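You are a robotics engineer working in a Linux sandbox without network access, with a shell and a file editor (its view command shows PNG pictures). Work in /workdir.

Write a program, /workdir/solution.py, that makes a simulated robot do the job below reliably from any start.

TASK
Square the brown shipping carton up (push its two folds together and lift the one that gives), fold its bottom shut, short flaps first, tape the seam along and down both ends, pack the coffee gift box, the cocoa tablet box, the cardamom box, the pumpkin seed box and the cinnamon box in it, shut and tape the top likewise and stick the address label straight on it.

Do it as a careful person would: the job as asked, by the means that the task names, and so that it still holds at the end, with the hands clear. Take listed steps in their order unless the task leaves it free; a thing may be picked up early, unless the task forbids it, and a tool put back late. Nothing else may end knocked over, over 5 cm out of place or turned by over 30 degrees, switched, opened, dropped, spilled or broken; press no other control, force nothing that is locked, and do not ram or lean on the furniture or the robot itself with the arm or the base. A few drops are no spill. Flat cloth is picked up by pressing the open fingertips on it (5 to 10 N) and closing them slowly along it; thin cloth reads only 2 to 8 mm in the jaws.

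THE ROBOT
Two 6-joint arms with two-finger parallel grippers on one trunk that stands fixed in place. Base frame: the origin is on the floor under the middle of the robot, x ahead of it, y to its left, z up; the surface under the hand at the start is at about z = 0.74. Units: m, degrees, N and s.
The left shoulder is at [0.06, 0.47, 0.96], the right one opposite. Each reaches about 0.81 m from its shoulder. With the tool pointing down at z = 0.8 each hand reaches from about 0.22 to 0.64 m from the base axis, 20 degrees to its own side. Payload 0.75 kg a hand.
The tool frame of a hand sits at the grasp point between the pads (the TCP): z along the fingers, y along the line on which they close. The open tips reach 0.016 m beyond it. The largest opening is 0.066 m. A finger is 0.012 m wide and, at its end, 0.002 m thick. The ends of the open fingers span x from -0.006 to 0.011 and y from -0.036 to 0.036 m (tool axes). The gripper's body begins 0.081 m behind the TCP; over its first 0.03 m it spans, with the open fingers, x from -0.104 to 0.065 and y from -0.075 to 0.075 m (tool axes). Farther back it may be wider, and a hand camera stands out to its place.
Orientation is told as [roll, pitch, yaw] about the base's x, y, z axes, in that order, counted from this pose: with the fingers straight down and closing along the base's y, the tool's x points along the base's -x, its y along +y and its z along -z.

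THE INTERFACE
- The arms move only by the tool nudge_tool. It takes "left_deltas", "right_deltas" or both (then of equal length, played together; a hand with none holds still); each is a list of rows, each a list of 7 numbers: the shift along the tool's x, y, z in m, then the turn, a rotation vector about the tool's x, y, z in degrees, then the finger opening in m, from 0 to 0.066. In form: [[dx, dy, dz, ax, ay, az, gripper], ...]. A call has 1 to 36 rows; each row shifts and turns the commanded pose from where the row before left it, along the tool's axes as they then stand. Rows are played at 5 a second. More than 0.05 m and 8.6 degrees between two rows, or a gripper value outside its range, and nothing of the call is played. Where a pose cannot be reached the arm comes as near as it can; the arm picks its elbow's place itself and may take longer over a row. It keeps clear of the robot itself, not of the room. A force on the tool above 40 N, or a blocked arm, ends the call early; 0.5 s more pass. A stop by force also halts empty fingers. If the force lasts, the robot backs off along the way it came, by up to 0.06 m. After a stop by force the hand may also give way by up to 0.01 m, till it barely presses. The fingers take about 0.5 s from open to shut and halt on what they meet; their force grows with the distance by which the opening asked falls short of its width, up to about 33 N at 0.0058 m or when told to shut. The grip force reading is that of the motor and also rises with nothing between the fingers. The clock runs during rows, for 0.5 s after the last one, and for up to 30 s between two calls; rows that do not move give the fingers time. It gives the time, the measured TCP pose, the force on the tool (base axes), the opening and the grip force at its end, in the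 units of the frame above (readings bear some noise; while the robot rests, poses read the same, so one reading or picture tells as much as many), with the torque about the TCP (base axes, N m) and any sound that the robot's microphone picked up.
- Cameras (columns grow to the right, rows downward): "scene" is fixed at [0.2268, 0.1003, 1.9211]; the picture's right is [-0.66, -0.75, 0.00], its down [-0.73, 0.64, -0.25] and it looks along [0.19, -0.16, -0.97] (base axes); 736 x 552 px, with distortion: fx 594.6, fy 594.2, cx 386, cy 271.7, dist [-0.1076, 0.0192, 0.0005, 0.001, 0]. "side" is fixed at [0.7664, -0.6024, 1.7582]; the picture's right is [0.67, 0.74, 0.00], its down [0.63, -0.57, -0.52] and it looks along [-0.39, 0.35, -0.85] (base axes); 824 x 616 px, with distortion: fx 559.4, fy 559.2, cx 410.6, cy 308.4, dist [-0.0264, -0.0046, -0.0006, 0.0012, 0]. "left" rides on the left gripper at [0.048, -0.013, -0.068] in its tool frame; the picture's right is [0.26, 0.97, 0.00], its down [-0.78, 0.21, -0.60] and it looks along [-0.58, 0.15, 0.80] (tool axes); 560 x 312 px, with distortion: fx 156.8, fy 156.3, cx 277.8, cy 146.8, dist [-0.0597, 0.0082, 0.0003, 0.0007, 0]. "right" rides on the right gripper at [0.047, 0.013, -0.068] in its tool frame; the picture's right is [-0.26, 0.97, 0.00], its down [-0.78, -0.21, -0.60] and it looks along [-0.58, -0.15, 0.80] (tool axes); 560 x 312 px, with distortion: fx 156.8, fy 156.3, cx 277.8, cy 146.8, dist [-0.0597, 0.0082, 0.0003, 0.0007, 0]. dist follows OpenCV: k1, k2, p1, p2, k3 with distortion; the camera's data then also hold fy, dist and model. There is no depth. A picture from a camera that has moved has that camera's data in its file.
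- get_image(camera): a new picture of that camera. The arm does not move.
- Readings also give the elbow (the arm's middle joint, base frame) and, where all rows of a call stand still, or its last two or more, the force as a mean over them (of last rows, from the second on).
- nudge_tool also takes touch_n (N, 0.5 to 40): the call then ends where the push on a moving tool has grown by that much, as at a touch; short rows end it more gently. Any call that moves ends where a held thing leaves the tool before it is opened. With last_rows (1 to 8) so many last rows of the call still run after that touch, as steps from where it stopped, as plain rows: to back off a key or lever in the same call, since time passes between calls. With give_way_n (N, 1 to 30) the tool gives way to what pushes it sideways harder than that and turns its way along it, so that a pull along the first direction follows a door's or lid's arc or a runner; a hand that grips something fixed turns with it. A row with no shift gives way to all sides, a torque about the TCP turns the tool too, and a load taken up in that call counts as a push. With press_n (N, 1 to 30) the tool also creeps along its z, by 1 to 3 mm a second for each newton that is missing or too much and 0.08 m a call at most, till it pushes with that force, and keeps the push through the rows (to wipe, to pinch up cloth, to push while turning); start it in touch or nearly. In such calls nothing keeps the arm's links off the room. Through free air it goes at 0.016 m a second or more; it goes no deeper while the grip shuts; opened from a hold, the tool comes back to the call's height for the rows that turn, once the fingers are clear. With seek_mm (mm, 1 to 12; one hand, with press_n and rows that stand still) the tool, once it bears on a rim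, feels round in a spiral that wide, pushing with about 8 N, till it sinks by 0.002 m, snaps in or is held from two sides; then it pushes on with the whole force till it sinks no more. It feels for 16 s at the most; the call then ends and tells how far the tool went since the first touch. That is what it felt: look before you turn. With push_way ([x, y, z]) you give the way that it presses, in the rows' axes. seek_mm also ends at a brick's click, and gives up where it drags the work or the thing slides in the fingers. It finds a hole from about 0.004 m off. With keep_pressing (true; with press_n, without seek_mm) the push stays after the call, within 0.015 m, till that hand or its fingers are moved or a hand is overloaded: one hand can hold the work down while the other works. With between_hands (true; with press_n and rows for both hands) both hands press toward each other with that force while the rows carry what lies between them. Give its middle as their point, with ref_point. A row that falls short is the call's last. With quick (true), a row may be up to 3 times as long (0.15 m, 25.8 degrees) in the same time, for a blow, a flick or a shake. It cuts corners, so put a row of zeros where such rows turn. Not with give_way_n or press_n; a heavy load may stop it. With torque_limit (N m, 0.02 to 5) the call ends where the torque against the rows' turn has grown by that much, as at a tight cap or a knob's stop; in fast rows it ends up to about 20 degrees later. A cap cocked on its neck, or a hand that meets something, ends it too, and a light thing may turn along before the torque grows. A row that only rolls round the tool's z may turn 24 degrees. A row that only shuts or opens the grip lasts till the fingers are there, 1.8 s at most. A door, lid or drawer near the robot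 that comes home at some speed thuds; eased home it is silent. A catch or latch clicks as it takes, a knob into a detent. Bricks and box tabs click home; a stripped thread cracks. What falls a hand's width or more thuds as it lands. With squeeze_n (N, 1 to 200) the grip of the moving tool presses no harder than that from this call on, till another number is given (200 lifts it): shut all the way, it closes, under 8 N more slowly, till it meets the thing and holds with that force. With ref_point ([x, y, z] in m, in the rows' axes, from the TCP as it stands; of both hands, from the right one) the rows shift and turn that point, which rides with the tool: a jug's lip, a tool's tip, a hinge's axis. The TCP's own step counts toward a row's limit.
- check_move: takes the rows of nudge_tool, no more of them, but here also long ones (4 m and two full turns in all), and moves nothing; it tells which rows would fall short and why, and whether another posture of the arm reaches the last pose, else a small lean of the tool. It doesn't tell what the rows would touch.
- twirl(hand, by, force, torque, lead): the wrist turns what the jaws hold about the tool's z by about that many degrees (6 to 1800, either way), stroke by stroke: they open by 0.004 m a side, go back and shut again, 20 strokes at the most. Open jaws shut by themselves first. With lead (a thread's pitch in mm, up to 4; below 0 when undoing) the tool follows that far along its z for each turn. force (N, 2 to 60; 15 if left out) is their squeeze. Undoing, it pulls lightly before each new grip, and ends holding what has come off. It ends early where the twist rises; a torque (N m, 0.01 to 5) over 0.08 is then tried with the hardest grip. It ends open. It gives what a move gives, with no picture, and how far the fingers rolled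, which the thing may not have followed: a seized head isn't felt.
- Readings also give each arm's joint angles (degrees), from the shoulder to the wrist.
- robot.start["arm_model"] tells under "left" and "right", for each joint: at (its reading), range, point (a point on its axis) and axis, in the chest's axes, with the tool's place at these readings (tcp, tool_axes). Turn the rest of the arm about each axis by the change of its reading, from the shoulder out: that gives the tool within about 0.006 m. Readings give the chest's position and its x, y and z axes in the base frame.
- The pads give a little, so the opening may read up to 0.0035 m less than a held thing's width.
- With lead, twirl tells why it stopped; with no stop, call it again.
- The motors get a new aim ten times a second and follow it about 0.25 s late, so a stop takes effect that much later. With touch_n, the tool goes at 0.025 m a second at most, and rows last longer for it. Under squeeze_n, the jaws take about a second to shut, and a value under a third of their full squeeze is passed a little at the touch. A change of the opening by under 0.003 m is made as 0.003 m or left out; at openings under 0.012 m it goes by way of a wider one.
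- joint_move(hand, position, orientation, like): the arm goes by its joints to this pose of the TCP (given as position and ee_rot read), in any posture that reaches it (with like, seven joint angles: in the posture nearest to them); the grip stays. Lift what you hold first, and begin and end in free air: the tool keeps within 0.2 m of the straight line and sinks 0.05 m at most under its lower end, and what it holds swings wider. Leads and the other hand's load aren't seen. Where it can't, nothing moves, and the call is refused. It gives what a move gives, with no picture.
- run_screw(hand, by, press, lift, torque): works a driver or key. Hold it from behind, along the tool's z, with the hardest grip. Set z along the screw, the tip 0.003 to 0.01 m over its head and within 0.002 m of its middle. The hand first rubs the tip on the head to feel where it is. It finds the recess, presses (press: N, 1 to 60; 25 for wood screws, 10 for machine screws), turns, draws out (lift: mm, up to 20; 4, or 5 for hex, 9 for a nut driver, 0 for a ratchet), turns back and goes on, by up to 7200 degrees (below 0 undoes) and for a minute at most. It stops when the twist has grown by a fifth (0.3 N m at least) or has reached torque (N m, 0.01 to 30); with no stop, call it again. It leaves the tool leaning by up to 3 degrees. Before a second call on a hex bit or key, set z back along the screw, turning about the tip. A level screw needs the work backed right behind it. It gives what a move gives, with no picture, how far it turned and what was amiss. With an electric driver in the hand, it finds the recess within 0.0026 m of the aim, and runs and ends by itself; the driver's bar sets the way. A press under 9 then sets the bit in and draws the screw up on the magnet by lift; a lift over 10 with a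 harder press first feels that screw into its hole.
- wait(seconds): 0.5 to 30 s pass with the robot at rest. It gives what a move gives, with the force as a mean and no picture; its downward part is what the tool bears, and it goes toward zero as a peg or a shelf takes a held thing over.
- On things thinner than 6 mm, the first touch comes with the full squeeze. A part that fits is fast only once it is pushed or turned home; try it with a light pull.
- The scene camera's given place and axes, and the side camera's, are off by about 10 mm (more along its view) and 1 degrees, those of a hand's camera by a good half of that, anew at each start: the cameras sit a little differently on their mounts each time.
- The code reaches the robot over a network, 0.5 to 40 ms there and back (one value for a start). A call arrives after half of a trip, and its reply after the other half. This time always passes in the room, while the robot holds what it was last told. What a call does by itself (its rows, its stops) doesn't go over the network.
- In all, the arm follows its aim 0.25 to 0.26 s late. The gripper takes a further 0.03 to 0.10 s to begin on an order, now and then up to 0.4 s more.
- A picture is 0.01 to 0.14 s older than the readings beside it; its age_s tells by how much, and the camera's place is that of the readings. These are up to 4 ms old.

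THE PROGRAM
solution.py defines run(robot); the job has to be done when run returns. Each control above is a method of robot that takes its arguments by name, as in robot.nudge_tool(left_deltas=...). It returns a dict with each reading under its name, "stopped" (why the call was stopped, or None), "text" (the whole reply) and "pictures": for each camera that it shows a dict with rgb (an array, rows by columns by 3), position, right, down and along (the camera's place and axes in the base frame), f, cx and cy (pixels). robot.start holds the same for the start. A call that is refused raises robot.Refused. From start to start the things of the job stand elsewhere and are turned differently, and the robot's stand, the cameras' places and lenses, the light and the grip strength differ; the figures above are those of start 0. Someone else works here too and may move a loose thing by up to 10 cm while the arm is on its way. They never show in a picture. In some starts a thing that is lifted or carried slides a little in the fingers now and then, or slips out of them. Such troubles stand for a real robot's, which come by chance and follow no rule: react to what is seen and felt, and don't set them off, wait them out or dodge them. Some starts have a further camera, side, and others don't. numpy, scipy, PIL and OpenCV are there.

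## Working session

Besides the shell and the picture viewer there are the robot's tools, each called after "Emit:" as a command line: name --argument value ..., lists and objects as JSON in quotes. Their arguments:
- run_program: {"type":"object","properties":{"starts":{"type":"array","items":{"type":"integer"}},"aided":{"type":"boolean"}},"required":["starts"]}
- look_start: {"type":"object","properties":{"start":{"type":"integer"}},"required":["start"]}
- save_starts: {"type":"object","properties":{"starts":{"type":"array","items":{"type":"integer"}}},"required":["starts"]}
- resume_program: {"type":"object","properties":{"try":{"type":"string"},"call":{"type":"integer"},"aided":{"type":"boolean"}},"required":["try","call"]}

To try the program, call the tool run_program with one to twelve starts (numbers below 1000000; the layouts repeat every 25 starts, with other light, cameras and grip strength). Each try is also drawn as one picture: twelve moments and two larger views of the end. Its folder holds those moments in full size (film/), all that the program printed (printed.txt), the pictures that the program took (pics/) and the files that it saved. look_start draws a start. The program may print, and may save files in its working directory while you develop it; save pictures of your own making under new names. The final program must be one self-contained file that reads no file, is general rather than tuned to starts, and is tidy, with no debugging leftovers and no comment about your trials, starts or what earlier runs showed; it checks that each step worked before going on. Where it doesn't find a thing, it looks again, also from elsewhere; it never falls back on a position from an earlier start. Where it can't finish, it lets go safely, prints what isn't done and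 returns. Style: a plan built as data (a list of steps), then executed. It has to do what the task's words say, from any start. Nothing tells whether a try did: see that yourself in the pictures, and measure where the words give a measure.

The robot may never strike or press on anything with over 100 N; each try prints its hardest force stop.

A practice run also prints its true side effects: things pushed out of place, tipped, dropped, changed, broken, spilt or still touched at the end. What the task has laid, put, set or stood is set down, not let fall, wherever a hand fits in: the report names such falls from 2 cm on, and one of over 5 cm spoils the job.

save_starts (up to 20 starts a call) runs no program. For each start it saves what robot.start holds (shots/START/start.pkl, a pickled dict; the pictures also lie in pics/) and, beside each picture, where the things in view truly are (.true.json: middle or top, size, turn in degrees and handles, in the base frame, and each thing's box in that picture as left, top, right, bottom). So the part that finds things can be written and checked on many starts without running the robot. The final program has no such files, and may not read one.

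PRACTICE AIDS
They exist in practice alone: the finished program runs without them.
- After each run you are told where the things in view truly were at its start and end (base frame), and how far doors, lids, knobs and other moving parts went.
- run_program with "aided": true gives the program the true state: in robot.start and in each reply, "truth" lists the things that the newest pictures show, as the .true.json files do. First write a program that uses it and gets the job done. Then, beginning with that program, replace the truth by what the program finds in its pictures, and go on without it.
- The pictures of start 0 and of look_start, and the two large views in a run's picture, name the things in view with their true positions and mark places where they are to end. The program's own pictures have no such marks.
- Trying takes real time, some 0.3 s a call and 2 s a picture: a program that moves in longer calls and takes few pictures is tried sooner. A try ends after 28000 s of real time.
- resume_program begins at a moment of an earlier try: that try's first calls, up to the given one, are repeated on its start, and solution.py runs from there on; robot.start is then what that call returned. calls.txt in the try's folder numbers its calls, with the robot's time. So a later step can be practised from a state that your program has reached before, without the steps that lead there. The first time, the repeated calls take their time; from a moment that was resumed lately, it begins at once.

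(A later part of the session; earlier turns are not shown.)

```bash
cd /workdir; cat src/e_job.py src/f_square.py src/g_fold.py
```

```text
# --------------------------------------------------------------------------- the job and its survey

SURVEY = ((0, 35, 75, 55, 80, 115), (-5, 10, 120, 65, 80, -30), (50, 45, 45, 0, 95, 15),
          (45, 0, 130, 25, 10, -20), (80, 55, 30, -45, 105, -100), (80, 5, 125, -65, 55, -75))
FOUND = 0.55  # this share of a thing's outline has to match


class Job:
    """The robot and what is known of the things."""

    def __init__(self, robot):
        self.rig = Rig(robot)
        self.eyes = Eyes(self.rig)
        self.near_edge = None
        self.site = None  # of the carton, once it stands
        self.gun_pose = None  # in which the gun was taken, while it is held
        self.carton = Shape(lying_carton, ("card", "table"), (0.45, 0, 0, 2), LOOSE + (0,))
        self.loose = {"tape gun": Shape(lying_gun, ("red", "not red"), (0.45, 0, 0), LOOSE),
                      "address label": Shape(lying_label, ("white", "not white"), (0.45, 0, 0), LOOSE),
                      **{name: Shape(partial(lying_box, box.size), ("not table", "table"), (0.45, 0, 0), LOOSE)
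                         for name, box in BOXES.items()}}  # what lies on the table

    def obstacles(self, names):
        """The blocks that those loose things take up; the label stands for its feeder."""
        bulk = {"address label": standing_feeder, "tape gun": partial(lying_gun, blocks=GUN_BULK)}
        return np.vstack([np.zeros((0, 4, 3))] + [bulk.get(name, self.loose[name].build)(*self.loose[name].value) for name in names])

    def room_for(self, site, left=None, right=None):
        """The nearest site to that one where the carton, and hands in those poses, are in reach and clear of the loose things."""
        hands = [(arm, pose) for arm, pose in zip(self.rig.arms.values(), (left, right)) if pose]
        blocks = np.vstack([site.shape((0,) * 4).blocks] + [placed(hand_blocks(pose.gap), pose.p, pose.R) for _, pose in hands])
        shifts = grid(np.arange(-0.08, 0.035, 0.01), np.arange(-0.08, 0.145, 0.01), [0])
        shifts = shifts[site.centre[0] + shifts[:, 0] > self.near_edge + 0.075]
        strain = vec(*(sum(max(arm.reach(shifted(pose, shift)) - REACH, 0) for arm, pose in hands) for shift in shifts))
        room = np.minimum(clearance(blocks, np.vstack([self.obstacles(self.loose), [PLATE]]), shifts), 0.015)
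        return site._replace(centre=site.centre + shifts[np.argmin(np.linalg.norm(shifts * (1.5, 1, 1), axis=1) + 3 * strain - 10 * room)])

    def inspect(self, *shapes):
        """Look at the carton from above and from both hands; fit the shapes it may have, and keep the one that suits best."""
        self.rig.swing(*(Pose(vec(0.29, -0.02 - 0.33 * arm.sign, 1.09), rot_z(68 * arm.sign) @ DOWN, OPEN)
                         for arm in self.rig.arms.values()))
        views = [self.eyes.look(camera) for camera in ("scene", *SIDES)]
        near = np.arange(-0.12, 0.125, 0.01)

        def suits(shape):
            search(views[0], shape, grid(near, near) + shape.value[:2], shape.yaw + np.arange(-32, 33, 4), 0.01)
            sightings = fit([(view, shape) for view in views], [shape, *(view.guesses[-1] for view in views[1:])], (10, 5, 3))
            report(self, shape, views, sightings)
            return match(sightings)

        merits = [suits(shape) for shape in shapes]
        require(max(merits) > 0.4, "the carton does not look as it should")
        self.carton = shapes[np.argmax(merits)]
        return self.carton.value

    def inspect_at(self, site, flaps, openings=(90,)):
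        """Inspect the standing carton, whose walls may be about that far open; returns the angles of its upper flaps."""
        doubt = (0.02, 0.02, 6, 3 if len(openings) == 1 else 8, 4, 4, 4, 4)
        x, y, yaw, opening, *flaps = self.inspect(*(site._replace(opening=angle).shape(flaps, doubt) for angle in openings))
        self.site = Site(vec(x, y, 0), yaw, site.level, opening)
        return vec(*flaps)

    def glance(self, flaps=(90,) * 4):
        """Follow up from above where the standing carton has slid to; returns the view."""
        view, shape = self.eyes.look(), self.site.shape(flaps, (0.02, 0.02, 5, 1, 0, 0, 0, 0))
        sightings = fit([(view, shape)], [shape], (16, 8, 3))
        report(self, shape, [view], sightings)
        require(match(sightings) > 0.4, "the carton is not where it was")
        self.site, self.carton = Site(shape.centre, shape.yaw, self.site.level, shape.value[3]), shape
        return view

    def spot(self, view, name, known):
        """Look for a loose thing all over the table, but where the carton and the known things are; returns its match."""
        shape, taken = self.loose[name], [self.carton.blocks, self.obstacles(known)]
        if name in BOXES:
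            spots = spots_of(view, "not table", TABLE + BOXES[name].size[2], taken, self.near_edge)
            return search(view, shape, spots, np.arange(0, 180, 12), 0.006, BOXES[name].colour)
        if name == "tape gun":
            return search(view, shape, spots_of(view, "red", 0.78, taken, self.near_edge), np.arange(0, 360, 8), 0.008)
        return search(view, shape, spots_of(view, "white", 0.815, taken, self.near_edge), np.arange(90, 270, 8), 0.006)

    def update(self, view):
        """Follow up the loose things, the clearest first; returns the names of those that the view does not show."""
        before = {name: shape.value.copy() for name, shape in self.loose.items()}
        known = [name for name, shape in self.loose.items() if match(fit([(view, shape)], [shape], (5, 3))) > FOUND]
        for least in (0.8, 0.65, FOUND):
            for name in self.loose:
                if name not in known and self.spot(view, name, known) > least:
                    known.append(name)
        for name, shape in self.loose.items():
            put(shape, shape.value if name in known else before[name])
        return [name for name in self.loose if name not in known]

    def hover_over(self, name, arm, grasp, height):
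        """Bring the hand over a loose thing, wherever it has been put meanwhile; returns the pose in which to take it."""
        shape, move = self.loose[name], partial(self.rig.swing_one, arm)
        for leeway in (0.007, 0.009, 0.012, 0.015):
            aimed, before = grasp(shape), shape.value.copy()
            move([backed(aimed, 0.12), backed(aimed, height)])
            self.rig.settle(arm.side)
            view = self.eyes.look(arm.side)
            sightings = fit([(view, shape)], [shape], (14, 7, 3))
            seen(self, name, view, sightings)
            change = (shape.value - before) * (1, 1, 0.001)
            if on_edges(view, shape) > 0.6 and norm(change) < leeway and norm(rotvec(grasp(shape).R.T @ aimed.R)) < 15:
                put(shape, shape.value)
                return grasp(shape)
            put(shape, before)
            move([backed(aimed, 0.12), PARKED])
            self.update(self.eyes.look())
        raise Trouble(f"the {name} is not to be found")


def survey(job):
    """Find the things and, from pictures of them in many postures, the faults of the arms and cameras."""
    rig, eyes = job.rig, job.eyes
    for _ in range(3):
        rig.swing(PARKED, PARKED)
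        before = eyes.look()
        job.near_edge = table_edge(before)
        spots = grid(np.arange(0.3, 0.62, 0.015), np.arange(-0.2, 0.3, 0.015))
        if search(before, job.carton, spots, np.arange(-44, 45, 4), 0.012) < 0.4:
            continue
        missing = job.update(before)
        views = []
        for side in SIDES:
            for q in SURVEY:
                rig.swing(**{side: Posture(q)})
                views.append(eyes.look(side))
            rig.swing(**{side: PARKED})
        after = eyes.look()
        marks = [job.carton] + [shape for name, shape in job.loose.items() if name not in missing]
        marks = [shape for shape in marks
                 if match([Sighting(after, shape, 3)]) > 0.8 * match([Sighting(before, shape, 3)])]
        if job.carton in marks and calibrate(job, views, after, marks):
            job.near_edge = table_edge(after)
            job.update(after)
            return
    raise Trouble("the flat carton is not to be seen clearly")


def calibrate(job, views, scene, marks):
    arms, fingers = job.rig.arms.values(), [(view, Fingers()) for view in views]
    fit(fingers, [arm.mount for arm in arms], (22, 12, 5))
    guesses = [job.eyes.scene, *marks, *(guess for arm in arms for guess in (arm.offsets, arm.seat))]
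    fit([(view, job.carton) for view in views] + [(scene, shape) for shape in marks], guesses, (36, 20, 10))
    guesses += [arm.mount for arm in arms] + [view.guesses[-1] for view in views]
    sightings = fit([(view, shape) for view in views + [scene] for shape in marks] + fingers, guesses, (6, 3))
    return all(match([s for s in sightings if s.view.arm is arm and s.shape is job.carton]) > 0.5 for arm in arms)


# --------------------------------------------------------------------------- squaring the carton up

def open_carton(job):
    """Push the folds of the flat carton together and lift the right one, so that the creases give."""
    rig = job.rig
    rig.swing(PARKED, PARKED)
    origin, axes = job.carton.centre, rot_z(job.carton.yaw)
    shift = np.clip(origin[1] + 0.06, 0.02, 0.15)  # lets both hands reach when the walls stand
    outward = max(0.335 - (origin + axes @ vec(-0.1, -0.076, 0))[0], 0)  # leaves room for a hand at the near flaps

    def hand(way, y, z, lean, x):
        return tips_at(origin + axes @ vec(x - 0.015, way * y, TABLE + z),
                       axes @ aim(vec(0, -way * sin(lean), -cos(lean)), x=way * Y), 0.04)

    def at_folds(left_out, left_z, right_out, right_z, lean=15):
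        return hand(1, LENGTH / 2 + left_out, left_z, lean, 0), hand(-1, LENGTH / 2 + WIDTH + right_out, right_z, lean, 0)

    def opened(angle, x, slack=0):
        slid, share = shift * ramp(angle, 30, 90), ramp(angle, 35, 85)
        return (hand(1, LENGTH / 2 - 0.06 * share * cos(angle) + slack - slid, 0.06 * share * sin(angle), 15 + 23 * share, x),
                hand(-1, LENGTH / 2 + WIDTH * cos(angle) + 0.002 + slid, WIDTH * sin(angle) - 0.02 * share, 15 + 13 * share, x))

    def squeezed(angle, force):
        left, right = at_folds(0.001, 0, 0.001 - WIDTH * (1 - cos(angle)), 0.001 + WIDTH * sin(angle))
        push = force * unit(right.p - left.p)
        return rig.left.pushing(left, push), rig.right.pushing(right, -push)

    rig.swing(*at_folds(-0.01, 0.12, -0.01, 0.12, 5))
    rig.move(*at_folds(-0.005, 0.03, -0.005, 0.035, 5))
    rig.settle()
    rig.follow([at_folds(0, 0.018, 0, 0.022, 5), at_folds(0.017, 0.015, 0.017, 0.018, 5), at_folds(0.017, -0.001, 0.017, -0.002, 5)],
               step=0.005)
    for force in (21, 27, 32):
        rig.follow([squeezed(0, 4), squeezed(0, force)], step=0.005, rest=2)
        forces('push')
        apart = norm(rig.left.tips - rig.right.tips)
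        rig.follow([squeezed(8, force), squeezed(16, force), squeezed(23, 0.7 * force)], step=0.003)
        forces('lift')
        angles('lift %.4f' % (apart - norm(rig.left.tips - rig.right.tips)))
        if norm(rig.left.tips - rig.right.tips) < apart - 0.0035 or DRY:
            break
        rig.move(*squeezed(0, 8), step=0.005)
    else:
        raise Trouble("the carton's creases do not give")
    for angle in (30, 40, 50, 60, 70, 80, 86):
        rig.move(*opened(angle, outward * ramp(angle, 35, 85)), step=0.008, rest=0)
        forces(angle); angles(angle)
    rig.follow([opened(angle, outward, 0.02) for angle in (76, 65, 50, 35)], step=0.012)
    angles('back')
    rig.back_off(0.15)
    *_, opening = job.inspect(Shape(lying_carton, ("card", "table"), (*(origin + outward * axes[:, 0])[:2], job.carton.yaw, 24),
                                    LOOSE + (12,)))
    require(opening > 15, "the carton has stayed flat")


def stand_carton_up(job):
    """Take the carton by its upper bottom flap and stand it on its top flaps."""
    rig, (_, _, yaw, opening) = job.rig, job.carton.value
    origin, axes = job.carton.centre + TABLE * Z, rot_z(yaw)
    site = Site(vec(0.41, -0.04, 0), 105, ON_FLAPS, 45)
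    edge, grip = (LONG_HINGE + FLAP) * X, vec(-0.101, -0.095, SHEET + WIDTH * sin(opening))

    def raised(angle, pitch, gap=0):
        return Pose(origin + axes @ (edge + rot_y(angle) @ (grip - edge)), axes @ rot_y(pitch) @ aim(heading(32), y=-Z), gap)

    def carried(angle, lift):
        """The flap gives under the carton's weight, so the fingers turn ahead of it."""
        pose, share = raised(angle, angle + 7), ramp(angle, 24, 80)
        foot, turn = origin + axes @ edge, rot_z((site.yaw - 90 - yaw) * share)
        shift = site.at(0, -WIDTH / 2, -edge[0]) - foot
        return Pose(foot + shift * share + turn @ (pose.p - foot) + lift * Z, turn @ pose.R, 0)

    site, ready = job.room_for(site, right=carried(90, 0.02)), backed(raised(0, 45, OPEN), 0.06)
    rig.swing(right=[shifted(ready, 0.08 * Z), ready])
    rig.settle("right")
    rig.move(right=[raised(0, 45, OPEN), raised(8, 40, 0.05), raised(16, 34, 0.03), raised(24, 32)], step=0.012, rest=4)
    angles('pinch %.4f'%rig.right.gap)
    require(0.001 < rig.right.gap < 0.006, "the flap is not between the fingers")
    rig.move(right=[carried(55, 0.02), carried(72, 0.04), carried(90, 0.04)], step=0.015, turn=4, rest=3, by_joints=True)
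    angles('hang')
    hanging = rig.right.lag[2]
    for lift in np.arange(0.025, -0.011, -0.007):
        rig.move(right=carried(90, lift), step=0.007, rest=0)
        if rig.right.lag[2] > hanging + 0.006:
            break
    angles('up %.3f'%lift)
    rig.grip(right=0.03)
    angles('down')
    rig.move(right=backed(rig.right.goal, 0.09))
    job.inspect_at(site, (0,) * 4, (30, 45))


def pinching_short_flaps(site, up, gap):
    return [Pose(site.at(way * LENGTH / 2, way * 0.01, up), aim(site.across * sin(tilt) - Z * cos(tilt), x=-site.across), gap)
            for way, tilt in ((1, 12), (-1, 18))]


def pinch_flaps(rig, pinching):
    """Bring both hands down over two standing flaps and close them."""
    rig.swing(*(backed(pose, 0.07) for pose in pinching(0.113, 0.04)))
    rig.settle()
    rig.move(*pinching(0.113, 0.04), step=0.012)
    rig.grip(left=0, right=0)
    require(all(0.001 < arm.gap < 0.006 for arm in rig.arms.values()), "a flap is not between the fingers")


def set_down(rig, pinching):
    rig.move(*pinching(0.106, 0), step=0.005)
    rig.grip(left=0.03, right=0.03)
    rig.back_off(0.07)


def square_carton(job):
    """Hold the carton by its short flaps and bend it past square, as it springs back."""
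    rig = job.rig
    pinch_flaps(rig, partial(pinching_short_flaps, job.site))
    square = job.room_for(Site(vec(0.41, -0.015, 0), 92, ON_FLAPS))
    past = job.room_for(Site(square.centre, 88, ON_FLAPS, 143))
    stages = [vec(*site.centre, site.yaw, site.opening) for site in (job.site, square, past, square)]
    for one, other in zip(stages, stages[1:]):
        rig.follow([pinching_short_flaps(Site(v[:3], v[3], ON_FLAPS, v[4]), 0.128, 0) for v in np.linspace(one, other, 5)],
                   step=0.012, turn=5)
        angles('stage')
    set_down(rig, partial(pinching_short_flaps, square))
    job.inspect_at(square, (0,) * 4, (87, 70))
    require(abs(job.site.opening - 90) < 12, "the carton is not square")


# --------------------------------------------------------------------------- folding flaps

WORK_SITE = Site(vec(0.42, -0.03, 0), 157, ON_FLAPS)


def on_flap(hinge, outward, angle, radius, off):
    """A point so far off the outer face of a flap that is folded in by that angle."""
    return hinge + radius * (Z * cos(angle) - outward * sin(angle)) + (off + SHEET / 2) * (outward * cos(angle) + Z * sin(angle))


def on_short_flap(site, way, angle, radius, pitch, off=0, across=0, gap=0):
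    """Fingertips on the short flap at the left hand's end (way 1) or at the right hand's (way -1)."""
    point = on_flap(site.at(way * LENGTH / 2, across, SHORT_HINGE), way * site.along, angle, radius,
                    off + 0.005 * abs(sin(pitch - angle)))
    return tips_at(point, pointing(yaw_of(-way * site.along), pitch, -1), gap)


def come_down_to(rig, poses, height=0.06):
    rig.swing(*(pose and shifted(pose, height * Z) for pose in poses))
    rig.move(*poses)
    rig.settle(*(side for side, pose in zip(SIDES, poses) if pose))


def fold_bottom_short_flaps(job):
    """Fold both short flaps in, and then far down into the carton so that they stay level."""
    rig, site = job.rig, job.site

    def astride(angle, off=0):
        """One finger stays outside the front flap and so keeps the carton square."""
        return [on_short_flap(site, way, angle, 0.065, 70, off, -WIDTH / 2, 0.03) for way in (1, -1)]

    def midway(angle, radius, pitch, off=0):
        return [on_short_flap(site, way, angle, radius, pitch, off) for way in (1, -1)]

    come_down_to(rig, astride(0, 0.025))
    rig.follow([astride(angle) for angle in (0, 15, 30, 45, 60, 75, 88)], step=0.006)
    angles('in')
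    rig.follow([astride(angle) for angle in (70, 50, 30, 15)], step=0.012)
    rig.back_off(0.07)
    angles('out')
    come_down_to(rig, midway(30, 0.06, 68, 0.012))
    stroke = [midway(*stage) for stage in ((50, 0.06, 72), (70, 0.06, 78), (90, 0.055, 82), (110, 0.05, 86),
                                           (140, 0.045, 92), (160, 0.045, 98), (175, 0.045, 103), (190, 0.045, 104))]
    rig.follow(stroke, step=0.007)
    angles('deep')
    rig.follow(stroke[4::-1], step=0.012)
    rig.back_off(0.08)
    flaps = job.inspect_at(site, (0, 0, 90, 90))


def pinching_long_flaps(site, up, gap):
    return [Pose(site.at(way * along, way * WIDTH / 2, up), aim(-Z * cos(tilt) - site.along * sin(tilt), x=way * site.along), gap)
            for way, along, tilt in ((1, 0.042, 30), (-1, 0.03, 0))]


def move_carton(job, site, flaps):
    """Carry the carton by its long flaps to the site, unless it stands there."""
    rig, start, end = job.rig, job.site, job.room_for(site)
    if norm(end.centre - start.centre) < 0.012 and abs(end.yaw - start.yaw) < 4:
        return
    pinch_flaps(rig, partial(pinching_long_flaps, start))
    rig.follow([pinching_long_flaps(Site(v[:3], v[3], site.level), 0.129, 0)
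                for v in np.linspace((*start.centre, start.yaw), (*end.centre, end.yaw), 6)], step=0.012, turn=5)
    set_down(rig, partial(pinching_long_flaps, end))
    job.inspect_at(end, flaps)
    require(abs(job.site.yaw - end.yaw) < 8, "the carton has not turned")


def leaning(site, back, out):
    """The left hand's axes, with its wrist by these angles toward the robot's end of the seam and toward the back wall."""
    return aim(-Z - tan(back) * site.along - tan(out) * site.across, y=site.across)


def on_long_flaps(site, angle, along, off=0):
    """The left fingertips on the back flap, so far along the seam, and the right ones on the middle of the front flap."""
    back, front = (on_flap(site.at(at, way * WIDTH / 2, LONG_HINGE), way * site.across, angle, 0.06, off + 0.003)
                   for way, at in ((1, along), (-1, 0)))
    return (tips_at(back, leaning(site, 35, np.interp(angle, (0, 45, 90), (28, 22, 10))), 0),
            tips_at(front, pointing(site.yaw - 90, 56), 0))


def on_seam(site, up, along=0, across=0, gap=0.05, back=48, out=0):
    """The left fingertips on both sides of the seam."""
    return tips_at(site.at(along, across, LONG_HINGE + up), leaning(site, back, out), gap)


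def fold_long_flaps(job, along=0, held=0):
    """Fold both long flaps down, and leave the left hand holding them; it may hold the back one at some angle already."""
    rig, site = job.rig, job.site
    back, front = on_long_flaps(site, 0, along, 0.024)
    come_down_to(rig, (None if held else back, front))
    rig.follow([(on_long_flaps(site, max(angle, held), along)[0], on_long_flaps(site, angle, along)[1])
                for angle in (0, 15, 30, 45, 60, 75, 90, 100)], step=0.006)
    angles('long')
    aside, along = tips_at(site.at(along / 2 - 0.035, -0.045, LONG_HINGE - 0.015), pointing(site.yaw - 90, 56), 0), max(along, 0.03)
    rig.move(on_seam(site, -0.015, along, 0.02, 0, 40, 10), aside, step=0.006)
    rig.move(left=on_seam(site, -0.005, along, 0, 0.05, 44, 10), step=0.006, rest=3)
    rig.move(left=on_seam(site, -0.022, along), step=0.006)
    rig.move(right=backed(aside, 0.12), step=0.015)
    rig.move(left=on_seam(site, -0.027, along), step=0.006)
    log('tips',mm(rig.left.tips-site.at(along,0,LONG_HINGE)))
    require(rig.left.tips[2] < site.level + LONG_HINGE + 0.012, "the long flaps do not lie flat")
```

```bash
cd /workdir; cat src/h_tape.py src/i_pack.py src/j_label.py
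```

```text
# --------------------------------------------------------------------------- the tape gun

GRIP = Pose(vec(0.045, 0, 0), DOWN @ rot_z(180))  # the tool on the gun's handle
ROLLER, ROLLER_RADIUS = vec(0.2293, -0.031, 0), 0.0173
STIFFNESS = 500  # of the arm that holds the gun, in N/m
HANGING_HIGH, HANGING_LOW = Posture((20, 0, 65, 0, 25, 0), 0), Posture((20, 0, 118, 0, -28, 0), 0)


def on_gun(arm, gun):
    """The pose in which to take the lying gun, as near to its direction as the wrist rolls."""
    point = gun.centre + GRIP.p[0] * heading(gun.yaw) + (GUN_LEVEL - 0.002) * Z
    return Pose(point, rot_z(min(wrap(gun.yaw), yaw_of(point - arm.shoulder) - 11)) @ GRIP.R, 0.055)


def rolling_up(arm, grasp):
    """Poses that stand the gun up on its roller, since held level it would twist out of the fingers."""
    yaw, foot, poses, pitch = yaw_of(grasp.R[:, 0]), vec(0.193, -0.036, -0.029), [], 0
    for roll, least in ((0, 12), (6, 24), (16, 34), (30, 42), (45, 48), (60, 52), (75, 56), (90, 60)):
        for pitch in range(max(pitch, least), 90):
            axes = rot_z(yaw) @ rot_y(pitch) @ rot_x(roll)
            drawn = foot[0] * (1 - cos(pitch)) + (grasp.p[0] - 0.4) * ramp(roll, 0, 30)
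            pose = Pose(grasp.p + (rot_z(yaw) - axes) @ foot - drawn * heading(yaw), axes @ GRIP.R, 0)
            if -173 < arm.joints_for(pose, vec(0, 0, 0, 45, 90, -170))[5] < 0:
                break
        poses.append(pose)
    return poses


def with_roller_at(point, yaw, pitch, slip=(0,) * 6):
    """The tool's pose with the roller at the point and the handle rising from it toward yaw."""
    axes = rot_z(yaw + 180) @ rot_x(90) @ rot_z(-pitch)
    return Pose(point - axes @ (ROLLER - GRIP.p + slip[:3]), axes @ rotation(slip[3:]).T @ GRIP.R, 0)


def take_gun(job):
    rig, arm = job.rig, job.rig.right
    grasp = job.hover_over("tape gun", arm, partial(on_gun, arm), 0.07)
    rig.move(right=backed(grasp, 0.033), step=0.012)
    rig.move(right=grasp, step=0.008)
    rig.settle("right")
    rig.grip(right=0)
    inhand('shut')
    require(0.017 < arm.gap < 0.025, "the gun's handle is not between the fingers")
    job.gun_pose = grasp
    rising = rolling_up(arm, grasp)
    rig.move(right=rising, step=0.012, turn=4)
    inhand('rolled')
    rig.move(right=shifted(rising[-1], 0.07 * Z))
    rig.settle("right")
    inhand('up')
    rig.move(right=with_roller_at(vec(0.48, -0.4, 1), 165, 75), step=0.02, turn=5)
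    rig.move(right=HANGING_HIGH, step=0.02, turn=5, by_joints=True)
    inhand('high')
    rig.leap(arm, HANGING_LOW)
    rig.settle("right")
    inhand('low')


def held_gun(tool, *slip):
    axes = tool.R @ GRIP.R.T @ rotation(slip[3:])
    return placed(GUN_TAPE, tool.p + axes @ (slip[:3] - GRIP.p), axes)


def measure_slip(job):
    """Show the gun to the left hand's camera; returns how it is shifted and turned in the fingers."""
    rig, site = job.rig, job.site
    rig.move(right=with_roller_at(site.at(-0.18, 0, 0.1), site.yaw, 85), step=0.015)
    rig.settle("right")
    gun = Shape(partial(held_gun, rig.right.pose), ("tape", "not tape"), (0, 0, 0, 0, 3, 0), (0.007, 0.003, 0.004, 1, 5, 2))
    views = job.glance(), job.eyes.look("left")
    sightings = fit([(view, gun) for view in views], [gun], (24, 12, 5, 3))
    inhand('measured %s %s' % (mm((rotation(gun.value[3:]) @ (gun.value[:3] - GRIP.p + ROLLER)) @ GRIP.R), ['%.2f' % match([s]) for s in sightings]))
    require(match(sightings) > 0.2, "the tape gun does not hang as it should")
    return gun.value


def pressing(site, slip, along, up, pitch, push, weight):
    """The pose that holds the roller at a place by the seam, leaning on it with a push along the seam and a weight."""
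    force, loose = vec(push, -weight), vec(-sin(pitch + 9), cos(pitch + 9))  # the handle gives this way in the fingers
    bend = force @ loose / 280
    along, up = vec(along, up) + force / STIFFNESS + bend * loose
    aside = 0.0005 * max(push, 0) - 0.0008 * max(weight, 0) - 0.002  # the arm gives sideways as well
    return with_roller_at(site.at(along, aside, up), site.yaw, pitch - np.degrees(bend / 0.187), slip)


def beside_seam(site, up):
    return tips_at(site.at(0.02, 0.066, LONG_HINGE + up), aim(-Z - 0.75 * site.across - 0.7 * site.along, y=site.across), 0)


def tape_seam(job):
    """Roll the tape up the far end, along the seam and down the near end, and cut it."""
    rig, arm, slip = job.rig, job.rig.right, measure_slip(job)
    end, top = vec(LENGTH / 2, LONG_HINGE) + SHEET / 2 + ROLLER_RADIUS

    def roll(*stages):
        for stage in stages:
            rig.move(right=pressing(job.site, slip, *stage), step=0.004, turn=3, rest=0)
            rolled('', stage)

    def bear(outward, force, stage):
        """The tape sticks only under pressure: where the arm gives too little, the roller is not where it was taken to be."""
        for _ in range(3):
            roll(stage)
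            lacking = force / STIFFNESS - arm.lag @ outward
            if lacking < 0.0025:
                return
            slip[:3] += min(lacking, 0.01) * outward @ arm.goal.R @ GRIP.R.T

    for push in (10, 13, 15):
        rig.move(right=pressing(job.site, slip, -end - 0.02, -0.01, 85, 0, 0), step=0.012)
        rig.settle("right")
        del rig.sounds[:]
        roll((-end, 0.008, 84, push, -5), (-end, top - 0.024, 82, push, -5))
        if rig.sounds[-1:] == ["rip"]:
            break
        roll((-end - 0.02, top - 0.024, 85, 0, 0))
    else:
        raise Trouble("the tape has not caught on the carton")
    del rig.sounds[:]
    for up in top + vec(-0.006, 0, 0.006, 0.012, 0.018):
        roll((0.012 - end, up, 80, 3, -5))
        if arm.lag @ job.site.along > -0.004:
            break
    roll((-0.112, up, 78, 2.5, -2), (-0.1, top, 76, 2, 5))
    require(arm.lag @ job.site.along > -0.008, "the roller has not come over the edge")
    bear(Z, 6, (-0.085, top, 76, 2, 6))
    site = job.site
    rig.move(left=shifted(rig.left.goal, 0.065 * Z), step=0.008)
    rig.move(left=[on_seam(site, 0.04, 0.03, 0.066, 0, 32, 20), beside_seam(site, 0.04)])
    rig.move(left=beside_seam(site, -0.019), step=0.008)
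    roll((-0.04, top, 66, 3, 6), (0.02, top, 52, 2.5, 5), (0.07, top, 40, 2, 5))
    job.glance()
    roll((0.1, top, 34, 2.5, 5), (0.12, top, 33, 2.5, 4), (end, top - 0.004, 32, 3, 1), (end + 0.004, top - 0.02, 30, 2, 0))
    for up in (top - 0.032, 0.016):
        bear(job.site.along, 5.5, (end, up, 30, -5.5, 2))
    require("snap" not in rig.sounds, "the tape has torn")
    for out, up, pitch in ((0, 0.018, 38), (0, 0.015, 46), (0, 0.012, 52), (0, 0.009, 58), (0.01, 0.004, 62), (0.025, 0, 66)):
        if "snap" not in rig.sounds:  # the blade cuts only a taut tape
            roll((end + out, up, pitch, -3, -1))
    require("snap" in rig.sounds, "the tape has not been cut")
    rig.move(right=[pressing(job.site, slip, end + 0.045, up, 60, 0, 0) for up in (0.012, 0.13)], step=0.01)
    rig.move(left=backed(beside_seam(site, 0.02), 0.08))


def put_gun_back(job):
    rig, arm, site = job.rig, job.rig.right, job.site
    rig.swing(left=PARKED)
    rig.move(right=with_roller_at(flat(site.at(-0.03, -0.12, 0)) + 1.01 * Z, site.yaw, 80), step=0.02, turn=5)
    rig.move(right=HANGING_LOW, step=0.02, turn=5, by_joints=True)
    rig.leap(arm, HANGING_HIGH)
    rising = rolling_up(arm, job.gun_pose)
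    rig.move(right=[with_roller_at(vec(0.48, -0.4, 1), 165, 75), shifted(rising[-1], 0.07 * Z)], step=0.02, turn=5)
    rig.settle("right")
    inhand('over')
    rig.move(right=rising[::-1] + [shifted(job.gun_pose, 0.002 * Z, 0)], step=0.012, turn=4)
    inhand('laid')
    rig.grip(right=0.055)
    rig.move(right=backed(arm.goal, 0.12), step=0.015)
    job.gun_pose = None
    arm.trim[:] = 0
    rig.swing(right=PARKED)
    view = job.glance()
    log('taped', taped(view, job.site))


def taped(view, site):
    """The share of the seam that shows the tape, which is more orange than the card."""
    lanes = np.array([[site.at(along, across, LONG_HINGE) for across in (-0.01, 0.01, -0.055, 0.055)]
                      for along in np.arange(-0.11, 0.115, 0.01)])
    colours = view.sample(view.colours, view.project(lanes.reshape(-1, 3)).reshape(-1, 4, 2))
    orange = colours[..., 0] - colours[..., 1]
    log('   orange', orange.mean(0).round(2))
    return np.mean(orange[:, :2].min(1) > np.median(orange[:, 2:]) + 0.3)


# --------------------------------------------------------------------------- turning over and packing

def on_long_walls(site, grip, roll, squeeze):
    """Open fingertips on both long walls, at grip (along, up) from their middle before the carton was rolled by that angle."""
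    turn, pitch = rotation(-roll * site.across), roll / 10  # the fingertips hold only end on
    return [tips_at(site.at(0, way * (WIDTH / 2 - squeeze), 0) + turn @ (grip[0] * site.along + grip[1] * Z),
                    turn @ aim(-way * site.across * cos(pitch) + site.along * sin(pitch), x=site.along), 0.05)
            for way in (1, -1)]


def roll_carton(job, site, grip):
    """Press the carton between both hands, and roll it a quarter turn to stand at that site."""
    rig, start, end = job.rig, job.site, job.room_for(site, *on_long_walls(site, grip, 90, -0.015))

    def held(roll, lift, squeeze=0.004):
        share, level = roll / 90, (start if roll < 45 else end).level
        site = Site(start.centre + share * (end.centre - start.centre), start.yaw + share * wrap(end.yaw - start.yaw),
                    level + lift * (0.97 - level))
        return on_long_walls(site, grip, roll, squeeze)

    rig.swing(*map(Arm.start_of, rig.arms.values(), zip(held(0, 1, -0.03), held(0, 0), held(45, 1), held(90, 1), held(90, 0))))
    rig.move(*held(0, 0, -0.02))
    rig.settle()
    rig.move(*held(0, 0), step=0.004, rest=2)
    forces('squeezed'); angles()
    rig.follow([held(roll, lift) for roll, lift in ((0, 0.3), (8, 0.7), (20, 1), (35, 1))], step=0.012, turn=5)
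    forces('rolled'); angles()
    rig.follow([held(roll, lift) for roll, lift in ((50, 1), (70, 1), (82, 0.7), (90, 0.25))], step=0.012, turn=5)
    forces('rolled'); angles()
    rig.move(*held(90, 0), step=0.005)
    forces('down'); angles()
    rig.move(*held(90, 0, -0.025), step=0.008)
    rig.move(*held(90, 1, -0.04))
    job.inspect_at(end, (90 if end.level == ON_END else 0,) * 4)


Slot = namedtuple("Slot", "along across height roll pitches")  # the hand leans so as to fit between the flaps
FLOOR = TABLE + 2 * SHEET


def holding_box(size, slot, pitch, centre, axes):
    """The tool's pose on a box with this centre and these axes; a negative pitch leans as a positive, the hand turned round."""
    fingers = aim(-Z * cos(pitch) - X * sin(abs(pitch)), x=X if pitch >= 0 else -X)
    return Pose(centre + axes @ vec(-0.15 * slot.along, 0, size[2] / 2 - 0.007), axes @ fingers, min(size[1] + 0.016, OPEN))


def on_box(job, arm, name, slot, box):
    """The pose in which to take the lying box, from whichever end suits the arm and the things around."""
    size = 2 * np.linalg.norm(box.blocks[0, 1:], axis=1)
    around = np.vstack([job.obstacles(job.loose.keys() - {name}), job.carton.blocks, [PLATE]])

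    def merit(pose):
        q = np.array([arm.joints_for(arm.eased(backed(pose, height))) for height in (0, 0.07)])
        freedom = min((q - JOINT_MIN).min(), (JOINT_MAX - q).min(), q[:, 4].min(), 25) - abs(q[0, 5]) / 30
        room = clearance(placed(hand_blocks(pose.gap), pose.p, pose.R)[6:], around)[0]
        return freedom + 2000 * min(room, 0.015) - 1000 * max(arm.reach(pose) - REACH, 0)

    return max((holding_box(size, slot, pitch, box.blocks[0, 0], rot_z(box.yaw + turn))
                for pitch in slot.pitches for turn in (0, 180)), key=merit)


def pack_box(job, name, slot):
    """Take a box from the table and set it down in its slot in the carton."""
    rig, box = job.rig, job.loose[name]
    arm, size = rig.left if box.centre[1] > 0 else rig.right, BOXES[name].size
    move, site, outward = partial(rig.move_one, arm), job.site, np.sign(slot.across) * job.site.across
    grasp = job.hover_over(name, arm, partial(on_box, job, arm, name, slot), 0.07)
    move(backed(grasp, 0.035), step=0.012)
    rig.settle(arm.side)
    move(grasp, step=0.008)
    rig.grip(**{arm.side: 0})
    move(shifted(grasp, 0.05 * Z, 0), step=0.012)
    boxlog(name, arm, 'lifted')
    require(abs(arm.gap - size[1]) < 0.006, f"the {name} is not between the fingers")

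    centre = flat(site.at(slot.along, slot.across, 0))
    centre[2] = FLOOR + slot.height + (size[1] * sin(slot.roll) + size[2] * cos(slot.roll)) / 2
    pitch = min(slot.pitches, key=lambda pitch: abs(sin(pitch) + grasp.R[2, 0]))
    down = holding_box(size, slot, pitch, centre, rot_z(site.yaw) @ rot_x(-np.sign(slot.across) * slot.roll))._replace(gap=0)
    inward = -np.sign(slot.along) * site.along
    way_in = [Pose(vec(*(down.p + aside * outward + ahead * inward)[:2], max(z, down.p[2] + 0.012)), down.R, 0)
              for aside, ahead, z in ((-0.02, 0.025, 1), (-0.01, 0.02, 0.945), (0.005, 0.015, 0.9), (0.005, 0.012, 0.86),
                                      (-0.008, 0.006, 0.835), (-0.006, 0, 0.815), (0, 0, 0))]
    high = Pose(flat(grasp.p) + Z, grasp.R, 0)
    rig.swing_one(arm, [high, way_in[0]])
    rig.settle(arm.side)
    boxlog(name, arm, 'over')
    require(abs(arm.gap - size[1]) < 0.006, f"the {name} has slipped from the fingers")
    move(way_in[1:], step=0.01)
    boxlog(name, arm, 'in')
    move(down, step=0.005, rest=2)
    boxlog(name, arm, 'down')
    rig.grip(**{arm.side: grasp.gap})
    boxlog(name, arm, 'open')
    move([pose._replace(gap=grasp.gap) for pose in way_in[::-1]], step=0.012)
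    boxlog(name, arm, 'out')
    del job.loose[name]
    arm.trim[:] = 0
    rig.swing_one(arm, [high, PARKED])
    job.glance((0,) * 4)


def fold_top_short_flaps(job, along):
    """Fold both short flaps in, wedge them with the right hand's open fingers, and shut the back flap on them with the left."""
    rig, site = job.rig, job.site

    def upright(point, lean, gap=OPEN):
        return tips_at(point, aim(site.across * sin(lean) - Z * cos(lean), x=-site.across), gap)

    def folded(angle, off=0):
        far = on_flap(site.at(-LENGTH / 2, 0.008, SHORT_HINGE), -site.along, angle, 0.071, off)
        return (on_short_flap(site, 1, angle, np.interp(angle, (30, 90), (0.06, 0.045)), 57, off),
                upright(far + OPEN / 2 * site.along, 6))

    def wedge(along, across, up, lean=15, gap=OPEN):
        return upright(site.at(along, across, SHORT_HINGE + up), lean, gap)

    def trapping(angle, off=0):
        return on_long_flaps(site, angle, along, off)[0]

    come_down_to(rig, folded(0, 0.02))
    rig.follow([folded(angle) for angle in (0, 15, 30, 45, 60, 75, 90, 105)], step=0.006)
    angles('both'); wedgelog()
    rig.move(folded(124)[0], [wedge(0, 0, -0.025, 10), wedge(0.003, -0.008, -0.042)], step=0.005)
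    angles('wedge'); wedgelog()
    rig.move(left=[folded(90)[0], backed(folded(90)[0], 0.04), shifted(backed(folded(90)[0], 0.04), 0.09 * Z)], step=0.012)
    angles('left out'); wedgelog()
    rig.move(left=[shifted(trapping(0, 0.02), 0.06 * Z), trapping(0, 0.02)], step=0.015)
    rig.move(left=[trapping(angle) for angle in (0, 15, 30, 45, 60, 75)], step=0.006)
    angles('trap')
    rig.grip(right=0.02)
    angles('narrow')
    rig.move(right=[backed(rig.right.goal, 0.07), wedge(-0.02, -0.05, 0.13, 10, 0)], step=0.01)
    rig.move(left=[trapping(angle) for angle in (90, 104)], step=0.006)
    rig.swing(right=PARKED)
    angles('right out')
    job.glance((0, 88, 90, 90))


# --------------------------------------------------------------------------- the label

LABEL_LENGTH, LABEL_BITE, LABEL_ACROSS = 0.114, 0.013, 0.04


def pinching_label(point, yaw, pitch, gap=0):
    """The fingertips one above the other at the point, pointing toward yaw."""
    return tips_at(point, aim(heading(yaw) * cos(pitch) - Z * sin(pitch), y=-Z), gap)


def label_end(label):
    return label.blocks[0, 0] + (LABEL_LENGTH / 2 - LABEL_BITE) * heading(label.yaw)


def take_label(job):
    rig, arm, label = job.rig, job.rig.left, job.loose["address label"]
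    job.hover_over("address label", arm, lambda shape: tips_at(label_end(shape), pointing(shape.yaw + 180, 55, -1), OPEN), 0.06)
    back, grasp = heading(label.yaw), pinching_label(label_end(label), label.yaw + 180, 20, 0.03)
    ready = shifted(grasp, 0.035 * back)
    rig.swing(left=[arm.start_of([shifted(ready, 0.06 * Z), ready, grasp])])
    rig.move(left=ready)
    rig.settle("left")
    rig.move(left=grasp, step=0.008)
    rig.settle("left")
    labellog('at')
    rig.grip(left=0)
    rig.move(left=[shifted(grasp, drawn * back + up * Z, 0) for drawn, up in ((0.02, 0.02), (0.06, 0.07))], step=0.005)
    rig.move(left=shifted(grasp, 0.08 * back + 0.16 * Z, 0), step=0.015)
    labellog('up')


def sloping_label(z, x, y, yaw, slope):
    """The label, from the point at which it is pinched."""
    axes = rot_z(yaw) @ rot_y(slope)
    return block(vec(x, y, z) + (LABEL_LENGTH / 2 - LABEL_BITE) * axes[:, 0], axes, (LABEL_LENGTH / 2, 0.038, 0.0002))[None]


def rubbing(site, along, across, up, gap=0):
    return tips_at(site.at(along, across, LONG_HINGE + SHEET / 2 + up), pointing(site.yaw - 90, 58), gap)


def stick_label(job):
    """Lay the label down beside the seam, free end first, and press it on before letting go."""
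    rig, arm, site = job.rig, job.rig.left, job.site
    free, yaw, offset = LABEL_LENGTH - LABEL_BITE, site.yaw - 180, 0 * Z

    def laying(slope, up=0, back=0, gap=0):
        point = site.at(free * cos(slope) - LABEL_LENGTH / 2 + back, LABEL_ACROSS, LONG_HINGE + 0.004 + free * sin(slope) + up)
        return pinching_label(point - offset, yaw, 28, gap)

    rig.move(left=shifted(laying(39), 0.05 * Z + 0.1 * site.across), step=0.02, turn=5)
    rig.move(left=laying(39, 0.025))
    rig.settle("left")
    view = job.glance()
    label = Shape(partial(sloping_label, arm.tips[2]), ("white", "not white"), (*arm.tips[:2], yaw, 39), (0.008, 0.008, 8, 3))
    sightings = fit([(view, label)], [label], (12, 6, 3))
    log('held', mm(label.centre - flat(arm.tips)), label.value[2:] - (yaw, 0), match(sightings))
    labellog('held')
    require(match(sightings) > 0.4, "the label is not between the fingers")
    site, offset = job.site, label.centre - flat(arm.tips)
    yaw += wrap(site.yaw - 180 - label.yaw)
    rig.move(left=laying(39, 0.015), step=0.006)
    rig.settle("left")
    rig.move(left=[laying(slope) for slope in (39, 33, 25, 15, 5, 0)], step=0.004)
    labellog('laid')
    rig.swing(right=rubbing(site, -0.022, LABEL_ACROSS, 0.06, 0.05))
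    rig.move(right=rubbing(site, -0.022, LABEL_ACROSS, -0.01, 0.05), step=0.008)
    rig.grip(left=0.008)
    rig.move(left=laying(0, 0.003, 0.03, 0.008), step=0.003)
    labellog('drawn')
    rig.move(laying(0, 0.04, 0.06), rubbing(site, -0.022, LABEL_ACROSS, 0.04), step=0.012)


def rub_label(job):
    """Rub the label on, lane by lane, while the left hand keeps the carton from sliding."""
    rig, site = job.rig, job.site
    holding = on_seam(site, -0.022, 0.1, 0.06, 0, 55, 20)
    rig.swing(left=shifted(holding, 0.07 * Z))
    rig.move(left=holding, step=0.01)
    for across in LABEL_ACROSS + vec(0, -0.027, 0.027):
        rig.move(right=rubbing(site, -0.05, across, 0.025), step=0.012)
        rig.settle("right")
        rig.move(right=[rubbing(site, along, across, up) for along, up in ((-0.05, -0.005), (0.058, -0.005), (0.05, 0.025))], step=0.008)
        labellog('rubbed'); angles()
    rig.back_off(0.12)
    rig.swing(PARKED, PARKED)
    view, site = job.glance(), job.site
    label = Shape(partial(lying_label, z=site.level + LONG_HINGE + SHEET / 2), ("white", "not white"),
                  (*site.at(0, LABEL_ACROSS, 0)[:2], site.yaw), LOOSE)
    found = match(fit([(view, label)], [label], (14, 7, 3)))
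    log('label', found, mm((label.centre - site.centre) @ np.c_[site.along, site.across]), wrap(label.yaw - site.yaw))
    require(found > FOUND and abs(wrap(label.yaw - site.yaw)) < 5, "the label does not lie straight on the carton")
```

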